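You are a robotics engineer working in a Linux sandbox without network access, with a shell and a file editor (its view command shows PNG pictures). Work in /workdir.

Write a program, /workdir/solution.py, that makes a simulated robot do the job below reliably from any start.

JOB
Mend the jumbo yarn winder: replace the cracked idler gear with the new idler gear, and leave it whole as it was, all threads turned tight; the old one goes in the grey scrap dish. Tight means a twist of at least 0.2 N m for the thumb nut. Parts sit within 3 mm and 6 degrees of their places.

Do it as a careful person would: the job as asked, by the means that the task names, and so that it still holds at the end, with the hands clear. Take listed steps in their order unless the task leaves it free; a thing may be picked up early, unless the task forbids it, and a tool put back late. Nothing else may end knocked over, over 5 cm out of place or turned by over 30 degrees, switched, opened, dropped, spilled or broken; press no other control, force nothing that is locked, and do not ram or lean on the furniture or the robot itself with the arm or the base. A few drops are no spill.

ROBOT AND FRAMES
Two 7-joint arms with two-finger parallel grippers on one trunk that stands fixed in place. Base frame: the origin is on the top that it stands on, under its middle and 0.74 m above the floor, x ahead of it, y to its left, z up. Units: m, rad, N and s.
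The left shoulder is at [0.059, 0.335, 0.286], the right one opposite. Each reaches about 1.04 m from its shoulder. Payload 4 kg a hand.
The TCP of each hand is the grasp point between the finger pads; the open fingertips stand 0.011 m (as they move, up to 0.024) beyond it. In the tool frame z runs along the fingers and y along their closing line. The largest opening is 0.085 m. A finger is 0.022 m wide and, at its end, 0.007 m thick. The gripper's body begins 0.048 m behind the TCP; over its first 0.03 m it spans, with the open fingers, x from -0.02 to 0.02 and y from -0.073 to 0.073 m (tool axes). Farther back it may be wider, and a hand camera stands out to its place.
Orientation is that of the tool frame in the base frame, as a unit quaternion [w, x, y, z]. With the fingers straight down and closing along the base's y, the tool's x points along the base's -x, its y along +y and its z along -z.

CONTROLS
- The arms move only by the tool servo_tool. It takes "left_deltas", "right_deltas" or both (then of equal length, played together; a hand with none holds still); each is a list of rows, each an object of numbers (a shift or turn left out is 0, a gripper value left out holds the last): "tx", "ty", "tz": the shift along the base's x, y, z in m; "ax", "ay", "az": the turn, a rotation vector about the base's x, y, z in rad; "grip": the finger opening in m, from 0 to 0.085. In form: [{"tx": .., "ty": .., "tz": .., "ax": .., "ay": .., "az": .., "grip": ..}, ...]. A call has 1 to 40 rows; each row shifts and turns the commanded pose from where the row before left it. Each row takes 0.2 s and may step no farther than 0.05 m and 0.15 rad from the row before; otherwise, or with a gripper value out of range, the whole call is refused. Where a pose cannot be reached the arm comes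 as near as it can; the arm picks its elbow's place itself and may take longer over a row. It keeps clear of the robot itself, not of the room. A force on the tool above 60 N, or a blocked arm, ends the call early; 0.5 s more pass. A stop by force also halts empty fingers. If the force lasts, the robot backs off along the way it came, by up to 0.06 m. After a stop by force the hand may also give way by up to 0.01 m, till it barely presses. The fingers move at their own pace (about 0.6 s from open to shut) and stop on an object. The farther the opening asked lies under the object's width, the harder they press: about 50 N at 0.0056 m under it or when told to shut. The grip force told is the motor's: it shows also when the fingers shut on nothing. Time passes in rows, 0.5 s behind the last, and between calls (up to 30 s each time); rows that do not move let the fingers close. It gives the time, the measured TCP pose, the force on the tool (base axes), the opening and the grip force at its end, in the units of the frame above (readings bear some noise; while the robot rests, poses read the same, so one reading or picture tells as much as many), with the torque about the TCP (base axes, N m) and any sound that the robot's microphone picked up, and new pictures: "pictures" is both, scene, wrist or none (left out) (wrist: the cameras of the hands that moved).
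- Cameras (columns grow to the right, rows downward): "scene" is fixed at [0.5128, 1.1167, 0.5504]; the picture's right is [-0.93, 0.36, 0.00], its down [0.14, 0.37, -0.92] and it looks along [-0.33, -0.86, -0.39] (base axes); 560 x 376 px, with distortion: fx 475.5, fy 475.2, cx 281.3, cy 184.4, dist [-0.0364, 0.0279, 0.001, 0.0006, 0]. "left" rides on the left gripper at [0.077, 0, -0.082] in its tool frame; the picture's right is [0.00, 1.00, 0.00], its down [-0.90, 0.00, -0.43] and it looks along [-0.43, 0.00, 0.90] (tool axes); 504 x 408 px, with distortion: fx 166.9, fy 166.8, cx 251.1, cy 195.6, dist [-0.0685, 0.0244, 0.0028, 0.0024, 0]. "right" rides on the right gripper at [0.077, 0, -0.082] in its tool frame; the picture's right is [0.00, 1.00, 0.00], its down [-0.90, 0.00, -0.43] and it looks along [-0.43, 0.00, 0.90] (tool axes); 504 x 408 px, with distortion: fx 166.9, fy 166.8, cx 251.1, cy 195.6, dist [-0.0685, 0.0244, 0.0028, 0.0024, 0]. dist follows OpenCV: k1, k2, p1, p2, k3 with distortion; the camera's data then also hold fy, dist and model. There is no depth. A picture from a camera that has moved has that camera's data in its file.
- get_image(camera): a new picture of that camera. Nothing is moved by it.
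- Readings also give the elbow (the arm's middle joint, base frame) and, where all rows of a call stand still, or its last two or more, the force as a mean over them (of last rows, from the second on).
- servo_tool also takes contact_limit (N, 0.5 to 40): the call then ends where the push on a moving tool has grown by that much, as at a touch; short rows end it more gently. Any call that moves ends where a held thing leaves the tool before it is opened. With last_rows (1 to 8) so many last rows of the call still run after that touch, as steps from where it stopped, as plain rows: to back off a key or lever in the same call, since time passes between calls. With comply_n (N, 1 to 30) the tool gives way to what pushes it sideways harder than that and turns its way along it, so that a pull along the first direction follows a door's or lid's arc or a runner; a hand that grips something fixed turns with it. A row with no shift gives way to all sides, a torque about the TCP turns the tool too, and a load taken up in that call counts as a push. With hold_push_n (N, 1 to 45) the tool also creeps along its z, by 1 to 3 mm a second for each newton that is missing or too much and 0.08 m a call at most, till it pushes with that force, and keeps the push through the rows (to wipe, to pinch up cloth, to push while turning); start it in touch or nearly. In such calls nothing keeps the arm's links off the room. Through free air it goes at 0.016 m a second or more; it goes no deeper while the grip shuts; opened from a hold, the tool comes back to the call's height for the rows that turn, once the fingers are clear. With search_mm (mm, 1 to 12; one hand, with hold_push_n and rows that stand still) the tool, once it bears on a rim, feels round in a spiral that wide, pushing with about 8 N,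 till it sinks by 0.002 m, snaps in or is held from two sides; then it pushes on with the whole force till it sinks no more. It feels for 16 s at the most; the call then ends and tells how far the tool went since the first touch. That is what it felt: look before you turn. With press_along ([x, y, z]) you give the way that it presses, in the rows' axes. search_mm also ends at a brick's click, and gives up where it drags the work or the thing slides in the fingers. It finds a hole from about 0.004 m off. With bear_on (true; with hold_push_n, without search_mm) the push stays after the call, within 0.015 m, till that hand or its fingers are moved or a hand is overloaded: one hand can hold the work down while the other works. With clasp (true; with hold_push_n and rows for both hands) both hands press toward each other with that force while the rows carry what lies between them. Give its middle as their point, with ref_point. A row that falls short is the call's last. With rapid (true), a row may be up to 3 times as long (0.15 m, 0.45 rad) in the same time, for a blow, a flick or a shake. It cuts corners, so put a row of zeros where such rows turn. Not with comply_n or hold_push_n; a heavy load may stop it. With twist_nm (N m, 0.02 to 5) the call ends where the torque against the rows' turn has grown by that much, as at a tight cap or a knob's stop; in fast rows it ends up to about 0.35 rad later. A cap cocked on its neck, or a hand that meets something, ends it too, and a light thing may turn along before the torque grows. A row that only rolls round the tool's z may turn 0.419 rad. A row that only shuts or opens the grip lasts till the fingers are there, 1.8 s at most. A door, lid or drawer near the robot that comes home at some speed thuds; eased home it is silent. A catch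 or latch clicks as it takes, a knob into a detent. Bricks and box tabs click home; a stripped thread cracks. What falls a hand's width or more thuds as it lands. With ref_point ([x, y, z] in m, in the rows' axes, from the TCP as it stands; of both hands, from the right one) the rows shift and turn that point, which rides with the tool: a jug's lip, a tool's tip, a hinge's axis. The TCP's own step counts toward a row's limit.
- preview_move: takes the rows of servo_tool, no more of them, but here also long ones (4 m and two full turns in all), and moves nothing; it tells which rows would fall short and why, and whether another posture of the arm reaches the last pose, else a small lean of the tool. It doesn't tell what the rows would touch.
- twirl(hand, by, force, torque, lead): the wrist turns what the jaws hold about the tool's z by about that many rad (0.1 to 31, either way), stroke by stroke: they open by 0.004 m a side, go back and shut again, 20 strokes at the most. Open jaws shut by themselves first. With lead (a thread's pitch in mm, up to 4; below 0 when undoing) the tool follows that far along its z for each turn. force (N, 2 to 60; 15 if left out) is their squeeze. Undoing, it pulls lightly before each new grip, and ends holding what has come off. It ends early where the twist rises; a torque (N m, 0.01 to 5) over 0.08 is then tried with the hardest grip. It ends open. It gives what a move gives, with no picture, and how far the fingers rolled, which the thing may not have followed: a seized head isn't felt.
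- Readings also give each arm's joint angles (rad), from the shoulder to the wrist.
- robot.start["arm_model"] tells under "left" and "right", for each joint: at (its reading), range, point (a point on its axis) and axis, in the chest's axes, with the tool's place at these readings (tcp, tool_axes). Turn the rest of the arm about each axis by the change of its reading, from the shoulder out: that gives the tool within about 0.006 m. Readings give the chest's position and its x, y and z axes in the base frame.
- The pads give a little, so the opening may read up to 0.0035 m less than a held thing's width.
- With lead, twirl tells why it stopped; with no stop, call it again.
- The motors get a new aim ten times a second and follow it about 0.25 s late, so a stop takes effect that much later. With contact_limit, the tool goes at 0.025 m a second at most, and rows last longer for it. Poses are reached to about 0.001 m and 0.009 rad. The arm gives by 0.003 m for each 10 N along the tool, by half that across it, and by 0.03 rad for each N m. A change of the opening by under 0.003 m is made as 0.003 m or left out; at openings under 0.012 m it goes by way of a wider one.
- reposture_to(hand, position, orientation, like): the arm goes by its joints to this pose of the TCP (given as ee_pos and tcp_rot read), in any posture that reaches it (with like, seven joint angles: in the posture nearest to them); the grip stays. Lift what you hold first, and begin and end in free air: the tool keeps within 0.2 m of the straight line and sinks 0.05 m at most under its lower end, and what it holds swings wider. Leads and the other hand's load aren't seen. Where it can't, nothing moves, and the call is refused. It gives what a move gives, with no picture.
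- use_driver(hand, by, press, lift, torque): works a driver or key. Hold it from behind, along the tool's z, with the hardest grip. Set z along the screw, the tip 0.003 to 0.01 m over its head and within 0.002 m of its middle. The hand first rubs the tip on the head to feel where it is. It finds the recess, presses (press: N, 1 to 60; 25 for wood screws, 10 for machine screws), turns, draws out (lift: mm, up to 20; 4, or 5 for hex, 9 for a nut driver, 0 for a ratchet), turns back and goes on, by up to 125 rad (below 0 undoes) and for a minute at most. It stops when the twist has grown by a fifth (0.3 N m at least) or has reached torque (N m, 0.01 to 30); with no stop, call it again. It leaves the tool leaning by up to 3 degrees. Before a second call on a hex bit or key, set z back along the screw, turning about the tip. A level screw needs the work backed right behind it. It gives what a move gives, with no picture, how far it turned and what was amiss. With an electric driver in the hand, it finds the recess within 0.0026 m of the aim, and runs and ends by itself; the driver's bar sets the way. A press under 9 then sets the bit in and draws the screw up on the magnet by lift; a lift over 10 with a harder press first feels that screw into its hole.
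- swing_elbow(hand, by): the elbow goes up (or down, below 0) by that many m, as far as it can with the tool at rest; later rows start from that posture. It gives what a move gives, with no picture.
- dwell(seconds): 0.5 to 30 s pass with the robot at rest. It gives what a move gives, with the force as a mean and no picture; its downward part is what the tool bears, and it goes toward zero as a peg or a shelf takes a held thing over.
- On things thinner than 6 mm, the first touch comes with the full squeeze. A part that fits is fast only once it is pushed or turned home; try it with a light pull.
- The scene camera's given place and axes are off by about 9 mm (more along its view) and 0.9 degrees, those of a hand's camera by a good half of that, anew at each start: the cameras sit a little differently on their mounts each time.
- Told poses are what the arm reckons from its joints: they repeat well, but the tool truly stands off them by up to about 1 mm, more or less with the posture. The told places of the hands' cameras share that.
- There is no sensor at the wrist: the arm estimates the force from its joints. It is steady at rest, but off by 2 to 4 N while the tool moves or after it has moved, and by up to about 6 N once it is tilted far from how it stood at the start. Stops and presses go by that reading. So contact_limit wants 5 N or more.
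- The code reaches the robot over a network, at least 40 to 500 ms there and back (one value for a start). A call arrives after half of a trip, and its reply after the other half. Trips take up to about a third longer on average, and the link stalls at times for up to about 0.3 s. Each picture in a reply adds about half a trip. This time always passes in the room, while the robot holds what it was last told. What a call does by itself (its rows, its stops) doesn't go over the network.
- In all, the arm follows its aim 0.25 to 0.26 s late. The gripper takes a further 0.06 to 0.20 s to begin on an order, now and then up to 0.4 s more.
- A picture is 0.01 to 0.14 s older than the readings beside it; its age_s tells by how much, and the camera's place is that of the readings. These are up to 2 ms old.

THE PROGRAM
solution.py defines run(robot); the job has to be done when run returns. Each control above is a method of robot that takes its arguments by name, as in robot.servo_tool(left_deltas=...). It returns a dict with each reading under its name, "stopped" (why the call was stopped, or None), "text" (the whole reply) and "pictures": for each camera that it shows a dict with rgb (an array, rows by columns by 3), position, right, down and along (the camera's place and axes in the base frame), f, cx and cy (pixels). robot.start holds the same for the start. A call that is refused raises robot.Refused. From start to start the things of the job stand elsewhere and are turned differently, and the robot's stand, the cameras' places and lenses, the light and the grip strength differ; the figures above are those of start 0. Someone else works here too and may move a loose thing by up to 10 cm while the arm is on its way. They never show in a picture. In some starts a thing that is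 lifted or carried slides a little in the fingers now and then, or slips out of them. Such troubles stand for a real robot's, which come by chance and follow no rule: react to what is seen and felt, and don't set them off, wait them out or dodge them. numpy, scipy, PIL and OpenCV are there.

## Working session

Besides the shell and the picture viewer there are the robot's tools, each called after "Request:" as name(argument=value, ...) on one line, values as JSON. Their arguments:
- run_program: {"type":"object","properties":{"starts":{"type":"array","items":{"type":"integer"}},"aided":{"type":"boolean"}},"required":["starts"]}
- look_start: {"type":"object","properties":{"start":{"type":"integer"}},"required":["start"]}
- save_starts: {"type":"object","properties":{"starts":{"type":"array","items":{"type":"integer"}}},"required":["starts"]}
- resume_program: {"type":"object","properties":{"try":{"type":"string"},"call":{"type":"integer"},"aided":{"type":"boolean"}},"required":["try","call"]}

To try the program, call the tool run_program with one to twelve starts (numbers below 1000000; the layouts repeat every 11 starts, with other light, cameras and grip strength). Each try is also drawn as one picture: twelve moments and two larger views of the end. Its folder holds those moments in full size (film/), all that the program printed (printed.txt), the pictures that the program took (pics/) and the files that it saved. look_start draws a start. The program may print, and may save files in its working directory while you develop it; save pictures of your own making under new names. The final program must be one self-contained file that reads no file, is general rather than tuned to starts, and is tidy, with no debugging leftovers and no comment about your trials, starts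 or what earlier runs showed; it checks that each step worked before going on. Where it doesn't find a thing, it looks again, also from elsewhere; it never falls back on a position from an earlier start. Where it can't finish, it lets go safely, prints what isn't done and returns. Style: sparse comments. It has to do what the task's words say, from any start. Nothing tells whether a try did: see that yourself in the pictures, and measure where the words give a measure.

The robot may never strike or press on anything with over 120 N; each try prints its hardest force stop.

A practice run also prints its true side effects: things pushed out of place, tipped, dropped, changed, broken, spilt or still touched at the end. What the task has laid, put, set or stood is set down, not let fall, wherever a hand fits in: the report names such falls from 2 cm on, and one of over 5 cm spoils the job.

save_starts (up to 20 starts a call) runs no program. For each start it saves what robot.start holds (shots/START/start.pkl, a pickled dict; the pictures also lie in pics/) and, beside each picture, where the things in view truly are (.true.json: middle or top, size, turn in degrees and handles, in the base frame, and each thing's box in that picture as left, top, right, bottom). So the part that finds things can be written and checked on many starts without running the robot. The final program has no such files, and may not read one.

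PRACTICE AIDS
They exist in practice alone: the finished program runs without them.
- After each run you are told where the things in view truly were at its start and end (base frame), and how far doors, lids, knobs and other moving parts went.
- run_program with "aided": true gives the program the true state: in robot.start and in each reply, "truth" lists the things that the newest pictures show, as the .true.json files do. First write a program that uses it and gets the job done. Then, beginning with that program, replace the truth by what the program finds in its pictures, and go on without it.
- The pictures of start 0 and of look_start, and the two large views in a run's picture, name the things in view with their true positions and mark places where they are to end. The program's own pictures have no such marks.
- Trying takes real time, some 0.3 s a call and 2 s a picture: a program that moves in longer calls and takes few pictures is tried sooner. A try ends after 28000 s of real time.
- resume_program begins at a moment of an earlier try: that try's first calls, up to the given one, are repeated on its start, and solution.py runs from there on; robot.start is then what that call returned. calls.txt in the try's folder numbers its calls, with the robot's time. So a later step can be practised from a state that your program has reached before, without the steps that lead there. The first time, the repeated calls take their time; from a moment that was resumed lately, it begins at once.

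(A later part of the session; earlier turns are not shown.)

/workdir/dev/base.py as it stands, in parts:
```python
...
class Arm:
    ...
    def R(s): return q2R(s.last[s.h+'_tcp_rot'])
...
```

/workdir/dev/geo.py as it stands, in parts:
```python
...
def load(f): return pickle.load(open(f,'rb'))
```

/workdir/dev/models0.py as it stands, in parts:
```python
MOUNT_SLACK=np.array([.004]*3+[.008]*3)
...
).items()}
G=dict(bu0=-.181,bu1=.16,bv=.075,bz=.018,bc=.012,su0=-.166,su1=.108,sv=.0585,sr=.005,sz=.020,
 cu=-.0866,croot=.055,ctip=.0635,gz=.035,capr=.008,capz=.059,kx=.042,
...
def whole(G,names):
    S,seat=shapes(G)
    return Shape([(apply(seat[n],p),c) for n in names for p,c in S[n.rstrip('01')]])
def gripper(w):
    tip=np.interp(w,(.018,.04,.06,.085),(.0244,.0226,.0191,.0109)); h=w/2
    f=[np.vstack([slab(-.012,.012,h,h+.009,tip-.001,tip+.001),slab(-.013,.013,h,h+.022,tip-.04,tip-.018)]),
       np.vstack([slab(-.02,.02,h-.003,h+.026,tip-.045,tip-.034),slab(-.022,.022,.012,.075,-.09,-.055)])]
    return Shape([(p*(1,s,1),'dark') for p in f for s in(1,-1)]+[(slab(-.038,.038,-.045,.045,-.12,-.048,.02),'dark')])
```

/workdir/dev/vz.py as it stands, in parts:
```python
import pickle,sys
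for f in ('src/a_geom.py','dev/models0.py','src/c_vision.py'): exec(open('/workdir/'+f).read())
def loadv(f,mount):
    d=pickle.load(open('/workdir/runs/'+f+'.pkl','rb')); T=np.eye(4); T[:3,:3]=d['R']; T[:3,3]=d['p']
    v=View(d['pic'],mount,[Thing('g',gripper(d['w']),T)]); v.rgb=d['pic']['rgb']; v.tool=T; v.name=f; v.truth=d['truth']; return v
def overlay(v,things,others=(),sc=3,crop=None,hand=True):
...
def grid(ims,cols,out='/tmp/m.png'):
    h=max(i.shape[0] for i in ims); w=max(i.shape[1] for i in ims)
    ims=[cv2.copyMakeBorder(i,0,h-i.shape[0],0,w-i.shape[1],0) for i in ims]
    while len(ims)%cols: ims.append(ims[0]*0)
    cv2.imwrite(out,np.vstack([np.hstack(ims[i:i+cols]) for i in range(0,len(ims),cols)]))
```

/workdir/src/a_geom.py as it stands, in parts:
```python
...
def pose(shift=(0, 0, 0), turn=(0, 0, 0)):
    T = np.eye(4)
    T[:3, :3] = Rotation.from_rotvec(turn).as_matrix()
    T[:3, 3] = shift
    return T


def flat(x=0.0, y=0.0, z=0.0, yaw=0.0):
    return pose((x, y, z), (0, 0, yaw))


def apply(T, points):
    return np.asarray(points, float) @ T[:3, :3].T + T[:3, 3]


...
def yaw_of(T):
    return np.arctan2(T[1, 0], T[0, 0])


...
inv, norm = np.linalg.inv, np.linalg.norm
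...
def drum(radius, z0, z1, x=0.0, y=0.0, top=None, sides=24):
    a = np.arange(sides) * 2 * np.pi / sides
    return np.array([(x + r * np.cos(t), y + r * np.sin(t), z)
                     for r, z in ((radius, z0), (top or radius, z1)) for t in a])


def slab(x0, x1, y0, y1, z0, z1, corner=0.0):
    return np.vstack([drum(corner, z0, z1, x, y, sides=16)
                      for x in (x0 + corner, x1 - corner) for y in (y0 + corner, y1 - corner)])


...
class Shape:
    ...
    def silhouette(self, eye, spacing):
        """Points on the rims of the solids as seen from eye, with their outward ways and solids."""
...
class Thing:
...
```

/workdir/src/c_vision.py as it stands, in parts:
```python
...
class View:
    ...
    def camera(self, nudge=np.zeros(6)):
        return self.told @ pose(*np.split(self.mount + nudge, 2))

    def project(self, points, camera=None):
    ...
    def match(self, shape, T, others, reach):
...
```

View /tmp/m.png

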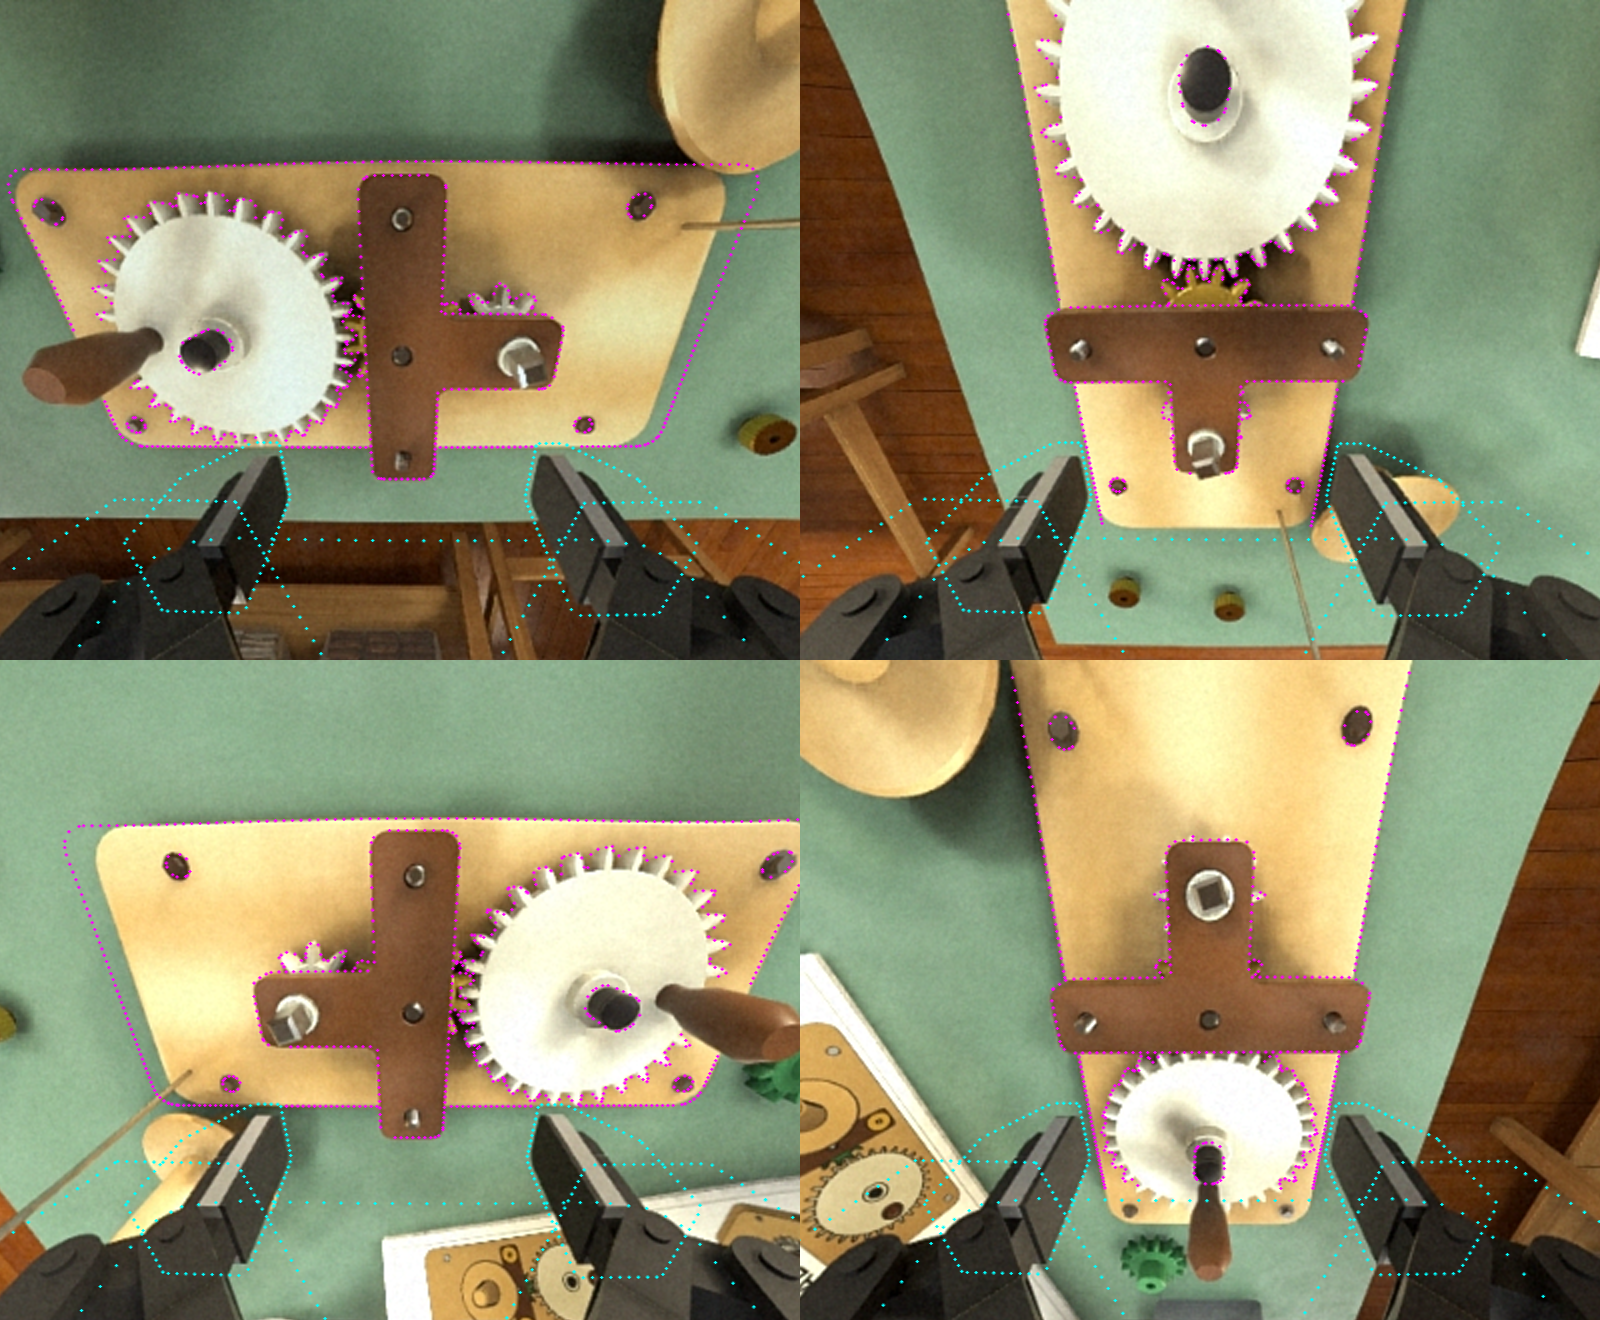

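```bash
cd /workdir; python3 - <<'E'
s=open('dev/models0.py').read()
s=s.replace("bu1=.16,","bu1=.143,").replace("bu0=-.181","bu0=-.179").replace("(slab(-.038,.038,-.045,.045,-.12,-.048,.02),'dark')","(np.vstack([slab(-.02,.02,-.04,.04,-.06,-.048),drum(.038,-.12,-.08)]),'dark')")
s=s.replace("slab(-.013,.013,h,h+.022,tip-.04,tip-.018)","slab(-.012,.012,h,h+.016,tip-.038,tip-.018)").replace("slab(-.02,.02,h-.003,h+.026,tip-.045,tip-.034)","slab(-.016,.016,h-.001,h+.022,tip-.05,tip-.036)")
open('dev/models0.py','w').write(s)
E
cat > dev/geofit.py <<'E'
exec(open('/workdir/dev/vz.py').read())
from scipy.spatial import cKDTree
def geofit(G,sets,names,mount,vs=(.0004,.002),reaches=(4,3,2,1.5,1.5),gs=0.003):
    # sets: list of (view, parts, T) ; T shared objects get a pose of their own
    Ts={}
    for v,parts,T in sets: Ts.setdefault(id(T),T)
    keys=list(Ts); nv=len(sets); told=[v.told.copy() for v,_,_ in sets]
    xv=np.zeros((nv,6)); G=dict(G)
    for reach in reaches:
        cache={}
        def sh(G,parts,tag):
            k=(tuple(parts),tag)
            if k not in cache: cache[k]=whole(G,parts)
            return cache[k]
        n=len(names)+6+4*len(keys)+6*nv; H=np.zeros((n,n)); b=np.zeros(n); rr=[]
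        for i,(v,parts,T) in enumerate(sets):
            m=v.match(sh(G,parts,None),T,[],reach)
            P,tg,nr,w=m; X=apply(T,P); uv=v.project(X); r=((uv-tg)*nr).sum(1); J=np.zeros((len(r),n))
            eye=apply(inv(T),v.camera()[:3,3])
            def dist(S):
                Q,out,ow=S.silhouette(eye,.0002); d,k=cKDTree(Q).query(P); return (((v.project(apply(T,Q[k]))-uv)*nr).sum(1))
            d0=dist(sh(G,parts,None))
            for j,a in enumerate(names):
                e=.004 if a in('spin','cyaw','iyaw','hl') else .0002
                J[:,j]=np.clip((dist(sh(dict(G,**{a:G[a]+e}),parts,a))-d0),-1,1)/e
            o=len(names)
            for j in range(6):
                J[:,o+j]=J[:,o+6+4*len(keys)+6*i+j]=((v.project(X,v.camera(np.eye(6)[j]*1e-5))-uv)*nr).sum(1)/1e-5
            for j,c in enumerate((0,1,2,5)):
                d=np.eye(6)[c]*1e-5; J[:,o+6+4*keys.index(id(T))+j]=((v.project(apply(T@pose(d[:3],d[3:]),P))-uv)*nr).sum(1)/1e-5
            w=w/(1+(r/(.5*reach))**2)**2; H+=J.T*w@J; b+=J.T@(w*r); rr.append(r)
        sig=np.r_[[.05 if a in('spin','cyaw','iyaw','hl') else gs for a in names],MOUNT_SLACK,[.003,.003,.0002,.05]*len(keys),np.tile([vs[0]]*3+[vs[1]]*3,nv)]
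        x0=np.r_[np.zeros(len(names)),mount,np.array([[0,0,Ts[k][2,3]-Z0.setdefault(k,Ts[k][2,3]),0] for k in keys]).ravel(),xv.ravel()]
        A=H+np.diag(sig**-2.); dx=-np.linalg.solve(A,b+x0/sig**2); sd=np.sqrt(np.diag(inv(A)))
        for j,a in enumerate(names): G[a]+=dx[j]
        mount+=dx[o:o+6]
        for j,k in enumerate(keys):
            d=dx[o+6+4*j:o+10+4*j]; Ts[k][:]=Ts[k]@flat(*d)
        xv+=dx[-6*nv:].reshape(nv,6)
        for i,(v,_,_) in enumerate(sets): v.told=told[i]@pose(xv[i,:3],xv[i,3:])
        print(reach,'med',np.median(np.abs(np.concatenate(rr))).round(3),mount.round(4))
    print({a:(round(G[a]*1e3,2),round(sd[j]*1e3,2)) for j,a in enumerate(names)})
    for k in keys: print(Ts[k][:3,3].round(4),np.degrees(yaw_of(Ts[k])).round(2))
    print('view noise',(xv.std(0)*1e3).round(2))
    return G
Z0={}
E
cat > /tmp/t2.py <<'E'
exec(open('/workdir/dev/geofit.py').read())
mount=np.load('/tmp/mount5.npy'); T=flat(.47,.1866,0,np.pi/2); B=['base','crank','spindle']
sets=[]
for i in range(4):
    sets+=[(loadv('014_start5/snap_nonut%d'%i,mount),B+['old','bridge'],T),(loadv('014_start5/snap_nobridge%d'%i,mount),B+['old'],T),(loadv('014_start5/snap_nogear%d'%i,mount),B,T),(loadv('006_start5/snap_v%d'%i,mount),B+['old','bridge','nut0','nut1'],T)]
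sets+=[(loadv('014_start5/snap_b0',mount),B+['old','bridge'],T),(loadv('014_start5/snap_g0',mount),B+['old'],T),(loadv('005_start5/snap_h0',mount),B+['old','bridge','nut0','nut1','head'],T),(loadv('005_start5/snap_h1',mount),B+['old','bridge','nut0','nut1','head'],T)]
G=geofit(G,sets,'bu0 bu1 bv bz bc su0 su1 sv sr sz cu croot ctip capr capz pu proot ptip iroot itip f0 f1 f2 stud rx0 rx1 ry rs re rc nr nz0 wr spin cyaw iyaw'.split(),mount)
pickle.dump((G,mount,T),open('/tmp/G.pkl','wb'))
grid([overlay(sets[i][0],[Thing('w',whole(G,sets[i][1]),T)],sc=3,crop=(130,50,380,270)) for i in (1,3,17,19)],2)
E
time python3 /tmp/t2.py
```

```text
4 med 0.758 [-0.002   0.0004  0.0037 -0.0065 -0.0048  0.0011]
3 med 0.295 [-0.0018  0.0004  0.0041 -0.0063 -0.0057  0.0019]
2 med 0.224 [-0.0018  0.0004  0.0043 -0.0064 -0.0061  0.0025]
1.5 med 0.183 [-0.0018  0.0004  0.0042 -0.0064 -0.0061  0.0024]
1.5 med 0.178 [-0.0018  0.0004  0.0041 -0.0064 -0.0062  0.0024]
{'bu0': (np.float64(-180.76), np.float64(0.4)), 'bu1': (np.float64(147.31), np.float64(0.32)), 'bv': (np.float64(74.37), np.float64(0.15)), 'bz': (np.float64(18.16), np.float64(0.18)), 'bc': (np.float64(19.73), np.float64(0.22)), 'su0': (np.float64(-164.48), np.float64(0.44)), 'su1': (np.float64(107.95), np.float64(0.29)), 'sv': (np.float64(57.8), np.float64(0.17)), 'sr': (np.float64(5.49), np.float64(0.13)), 'sz': (np.float64(20.48), np.float64(0.41)), 'cu': (np.float64(-85.75), np.float64(0.19)), 'croot': (np.float64(53.99), np.float64(0.13)), 'ctip': (np.float64(62.49), np.float64(0.14)), 'capr': (np.float64(7.35), np.float64(0.08)), 'capz': (np.float64(58.9), np.float64(0.25)), 'pu': (np.float64(46.14), np.float64(0.16)), 'proot': (np.float64(14.95), np.float64(0.19)), 'ptip': (np.float64(23.09), np.float64(0.16)), 'iroot': (np.float64(20.33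), np.float64(0.23)), 'itip': (np.float64(28.84), np.float64(0.21)), 'f0': (np.float64(2.04), np.float64(0.15)), 'f1': (np.float64(1.89), np.float64(0.06)), 'f2': (np.float64(0.71), np.float64(0.06)), 'stud': (np.float64(49.57), np.float64(0.17)), 'rx0': (np.float64(-14.8), np.float64(0.12)), 'rx1': (np.float64(14.85), np.float64(0.13)), 'ry': (np.float64(63.72), np.float64(0.19)), 'rs': (np.float64(14.76), np.float64(0.1)), 're': (np.float64(63.14), np.float64(0.21)), 'rc': (np.float64(6.16), np.float64(0.33)), 'nr': (np.float64(13.18), np.float64(0.11)), 'nz0': (np.float64(7.91), np.float64(0.79)), 'wr': (np.float64(10.48), np.float64(0.27)), 'spin': (np.float64(306.91), np.float64(4.22)), 'cyaw': (np.float64(-1.19), np.float64(0.66)), 'iyaw': (np.float64(3.92), np.float64(3.66))}
[ 0.4703  0.1868 -0.    ] 90.12
view noise [0.09 0.2  0.13 0.59 0.88 0.53]
real	0m39.601s
user	0m50.260s
sys	0m0.792s
```

View /tmp/m.png

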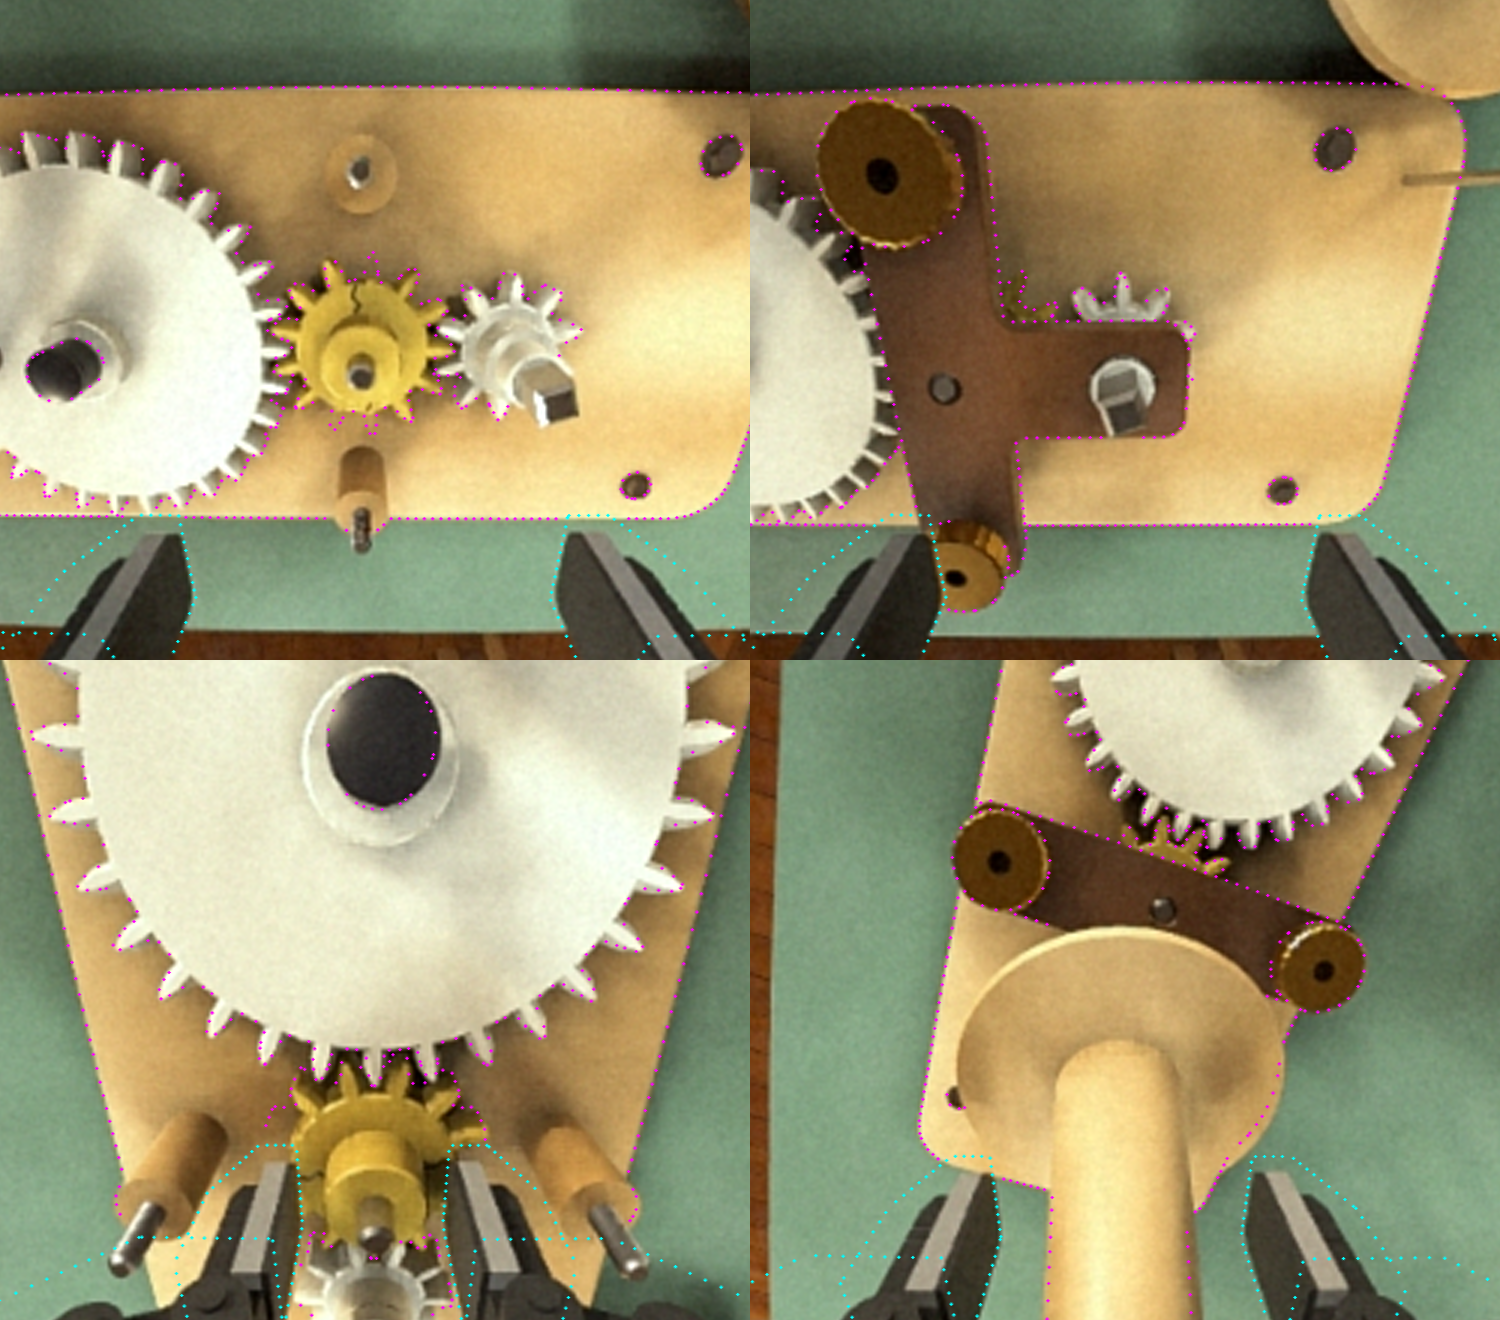

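```bash
cd /workdir; cat > /tmp/t2.py <<'E'
exec(open('/workdir/dev/geofit.py').read())
G,mount,T=pickle.load(open('/tmp/G.pkl','rb')); B=['base','crank','spindle']
G.update(stud=.05,cu=-.0866,pu=.0466,bv=.075,bz=.018,cyaw=0,iyaw=0,spin=np.radians(18))
sets=[]
for i in range(4):
    sets+=[(loadv('014_start5/snap_nonut%d'%i,mount),B+['old','bridge'],T),(loadv('014_start5/snap_nobridge%d'%i,mount),B+['old'],T),(loadv('014_start5/snap_nogear%d'%i,mount),B,T),(loadv('006_start5/snap_v%d'%i,mount),B+['old','bridge','nut0','nut1'],T)]
sets+=[(loadv('014_start5/snap_b0',mount),B+['old','bridge'],T),(loadv('014_start5/snap_g0',mount),B+['old'],T),(loadv('005_start5/snap_h0',mount),B+['old','bridge','nut0','nut1','head'],T),(loadv('005_start5/snap_h1',mount),B+['old','bridge','nut0','nut1','head'],T)]
G=geofit(G,sets,'bu0 bu1 bc su0 su1 sv sr sz croot ctip capr capz proot ptip iroot itip f0 f1 f2 rx0 rx1 ry rs re rc nr nz0 wr'.split(),mount,reaches=(2,2,1.5,1.5))
pickle.dump((G,mount,T),open('/tmp/G2.pkl','wb'))
for f in ['005_start5/snap_h2','005_start5/snap_h5','006_start5/snap_s0','006_start5/snap_s1','005_start5/snap_r0','005_start5/snap_r1','005_start5/snap_r2']:
    v=loadv(f,mount); print(f,v.tool[:3,3],[(t['centre'],t['size'],t['yaw'],t['tilt'],t['foot_top_z']) for t in v.truth if t['name']=='winding head'])
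E
time python3 /tmp/t2.py | sed 's/np.float64//g'
```

```text
2 med 0.49 [-0.0018  0.0005  0.0031 -0.0067 -0.0058  0.0018]
2 med 0.234 [-0.0018  0.0006  0.0029 -0.0066 -0.0059  0.0019]
1.5 med 0.19 [-0.0018  0.0006  0.0029 -0.0066 -0.0059  0.0021]
1.5 med 0.182 [-0.0018  0.0006  0.0028 -0.0065 -0.0061  0.0023]
{'bu0': ((-182.29), (0.14)), 'bu1': ((148.53), (0.11)), 'bc': ((19.96), (0.22)), 'su0': ((-165.82), (0.3)), 'su1': ((108.75), (0.19)), 'sv': ((58.24), (0.13)), 'sr': ((5.47), (0.13)), 'sz': ((20.79), (0.42)), 'croot': ((54.47), (0.08)), 'ctip': ((63.02), (0.08)), 'capr': ((7.41), (0.08)), 'capz': ((58.97), (0.24)), 'proot': ((15.08), (0.2)), 'ptip': ((23.23), (0.15)), 'iroot': ((20.58), (0.24)), 'itip': ((29.06), (0.16)), 'f0': ((2.13), (0.12)), 'f1': ((1.85), (0.06)), 'f2': ((0.78), (0.06)), 'rx0': ((-15.0), (0.09)), 'rx1': ((15.0), (0.11)), 'ry': ((64.35), (0.13)), 'rs': ((14.91), (0.09)), 're': ((63.73), (0.15)), 'rc': ((6.27), (0.34)), 'nr': ((13.37), (0.09)), 'nz0': ((8.38), (0.66)), 'wr': ((10.61), (0.26))}
[ 0.4702  0.1867 -0.    ] 90.13
view noise [0.1  0.21 0.11 0.59 0.91 0.55]
005_start5/snap_h2 [0.4651 0.2474 0.1499] [([0.47, 0.234, 0.125], [0.092, 0.094, 0.123], 108.0, 0, [0.063, 0.187])]
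005_start5/snap_h5 [0.465  0.1472 0.3749] [([0.469, 0.133, 0.349], [0.092, 0.094, 0.123], 108.0, 1, [0.286, 0.411])]
006_start5/snap_s0 [0.3502 0.3292 0.0871] [([0.355, 0.315, 0.062], [0.092, 0.094, 0.123], 108.0, 0, [0.0, 0.123])]
006_start5/snap_s1 [0.3502 0.3295 0.188 ] [([0.355, 0.315, 0.062], [0.092, 0.094, 0.123], 108.0, 0, [0.0, 0.123])]
005_start5/snap_r0 [0.4707 0.0048 0.2232] [([0.47, 0.234, 0.149], [0.092, 0.094, 0.123], 108.0, 0, [0.087, 0.211])]
005_start5/snap_r1 [0.4707 0.0048 0.2231] [([0.469, 0.234, 0.229], [0.092, 0.094, 0.123], 108.0, 0, [0.167, 0.291])]
005_start5/snap_r2 [0.4706 0.0047 0.2232] [([0.469, 0.134, 0.349], [0.092, 0.094, 0.123], 108.0, 1, [0.286, 0.411])]
real	0m25.850s
user	0m34.277s
sys	0m0.643s
```

```bash
cd /workdir; cat > /tmp/t3.py <<'E'
exec(open('/workdir/dev/geofit.py').read())
G,mount,T=pickle.load(open('/tmp/G2.pkl','rb')); B=['base','crank','spindle','old','bridge','nut0','nut1']
G.update(hz=.022,hr0=.019,hr1=.013,hlen=.1)
def headpose(x,y,z,yaw): return flat(x,y,z,yaw)@inv(flat(G['pu'],0,.063,G['spin']))
P=headpose(.355,.3145,0,np.radians(108)); H5=headpose(.4698,.1325,.288,np.radians(108))
sets=[(loadv('006_start5/snap_'+n,mount),['head'],P) for n in('s0','s1')]+[(loadv('005_start5/snap_h5',mount),['head'],H5)]
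sets+=[(loadv('005_start5/snap_h%d'%i,mount),B+['head'],T) for i in (0,1,2)]
for f in ['014_start5/snap_nonut0','014_start5/snap_nobridge0','014_start5/snap_nogear0','014_start5/snap_nonut3','006_start5/snap_v0','006_start5/snap_v3']: sets.append((loadv(f,mount),['head'],P))
m0=mount.copy()
MOUNT_SLACK=MOUNT_SLACK*1
for i in range(4): sets+=[(loadv('014_start5/snap_nonut%d'%i,mount),B[:5],T)]
G=geofit(G,sets,'hl hz hx hpr hpt hr0 hr1 hlen'.split(),mount,reaches=(8,6,4,3,2,2,1.5,1.5))
print((P@flat(G['pu'],0,.063))[:3,3],(H5@flat(G['pu'],0,.063))[:3,3])
pickle.dump((G,mount,T),open('/tmp/G3.pkl','wb'))
mr=np.zeros(6); R=[loadv('005_start5/snap_r%d'%i,mr) for i in range(3)]
W=Thing('w',whole(G,B),T.copy()); print(fit(W,R,[0]*6,reaches=(8,6,4,3,2),calibrate=True),mr)
HH=[Thing('h',whole(G,['head']),t) for t in (pose((0,0,.024))@T,pose((0,0,.104))@T,H5)]
ims=[overlay(sets[i][0],[Thing('w',whole(G,sets[i][1]),sets[i][2])],sc=2,crop=(130,90,380,340),hand=False) for i in (0,1,2,4)]
ims+=[overlay(sets[6][0],[Thing('w',whole(G,['head']),P)],sc=2,crop=(254,0,504,250),hand=False)]
ims+=[overlay(R[1],[W,HH[1]],sc=4,crop=(190,90,315,215),hand=False)]
grid(ims,3)
E
time python3 /tmp/t3.py | sed 's/np.float64//g'
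```

```text
8 med 0.364 [-0.0016  0.0004  0.0027 -0.0069 -0.0065  0.0059]
6 med 0.252 [-0.0016  0.0004  0.0027 -0.0074 -0.0058  0.0057]
4 med 0.222 [-0.0017  0.0004  0.0027 -0.0072 -0.0052  0.0042]
3 med 0.204 [-0.0018  0.0003  0.0027 -0.0072 -0.0049  0.0034]
2 med 0.183 [-0.0019  0.0004  0.0027 -0.0072 -0.0048  0.0034]
2 med 0.181 [-0.0019  0.0004  0.0027 -0.0073 -0.0046  0.0031]
1.5 med 0.179 [-0.002   0.0004  0.0027 -0.0072 -0.0044  0.0028]
1.5 med 0.182 [-0.002   0.0004  0.0028 -0.0072 -0.0042  0.0022]
{'hl': ((196.57), (11.37)), 'hz': ((31.99), (0.99)), 'hx': ((0.48), (0.66)), 'hpr': ((46.51), (0.31)), 'hpt': ((4.53), (0.97)), 'hr0': ((18.14), (0.62)), 'hr1': ((13.24), (0.32)), 'hlen': ((90.64), (1.22))}
[ 0.3553  0.2675 -0.063 ] 90.13
[0.4659 0.0862 0.225 ] 84.74
[0.4702 0.1867 0.    ] 90.17
view noise [0.08 0.08 0.09 0.47 0.78 0.35]
[3.55152885e-01 3.14072912e-01 5.57823172e-06] [0.47018579 0.13259995 0.28796679]
0.8228611935455106 [-0.0020955  -0.00093345  0.01244791 -0.00688945 -0.0010192   0.00174745]
real	0m9.282s
user	0m15.069s
sys	0m0.372s
```

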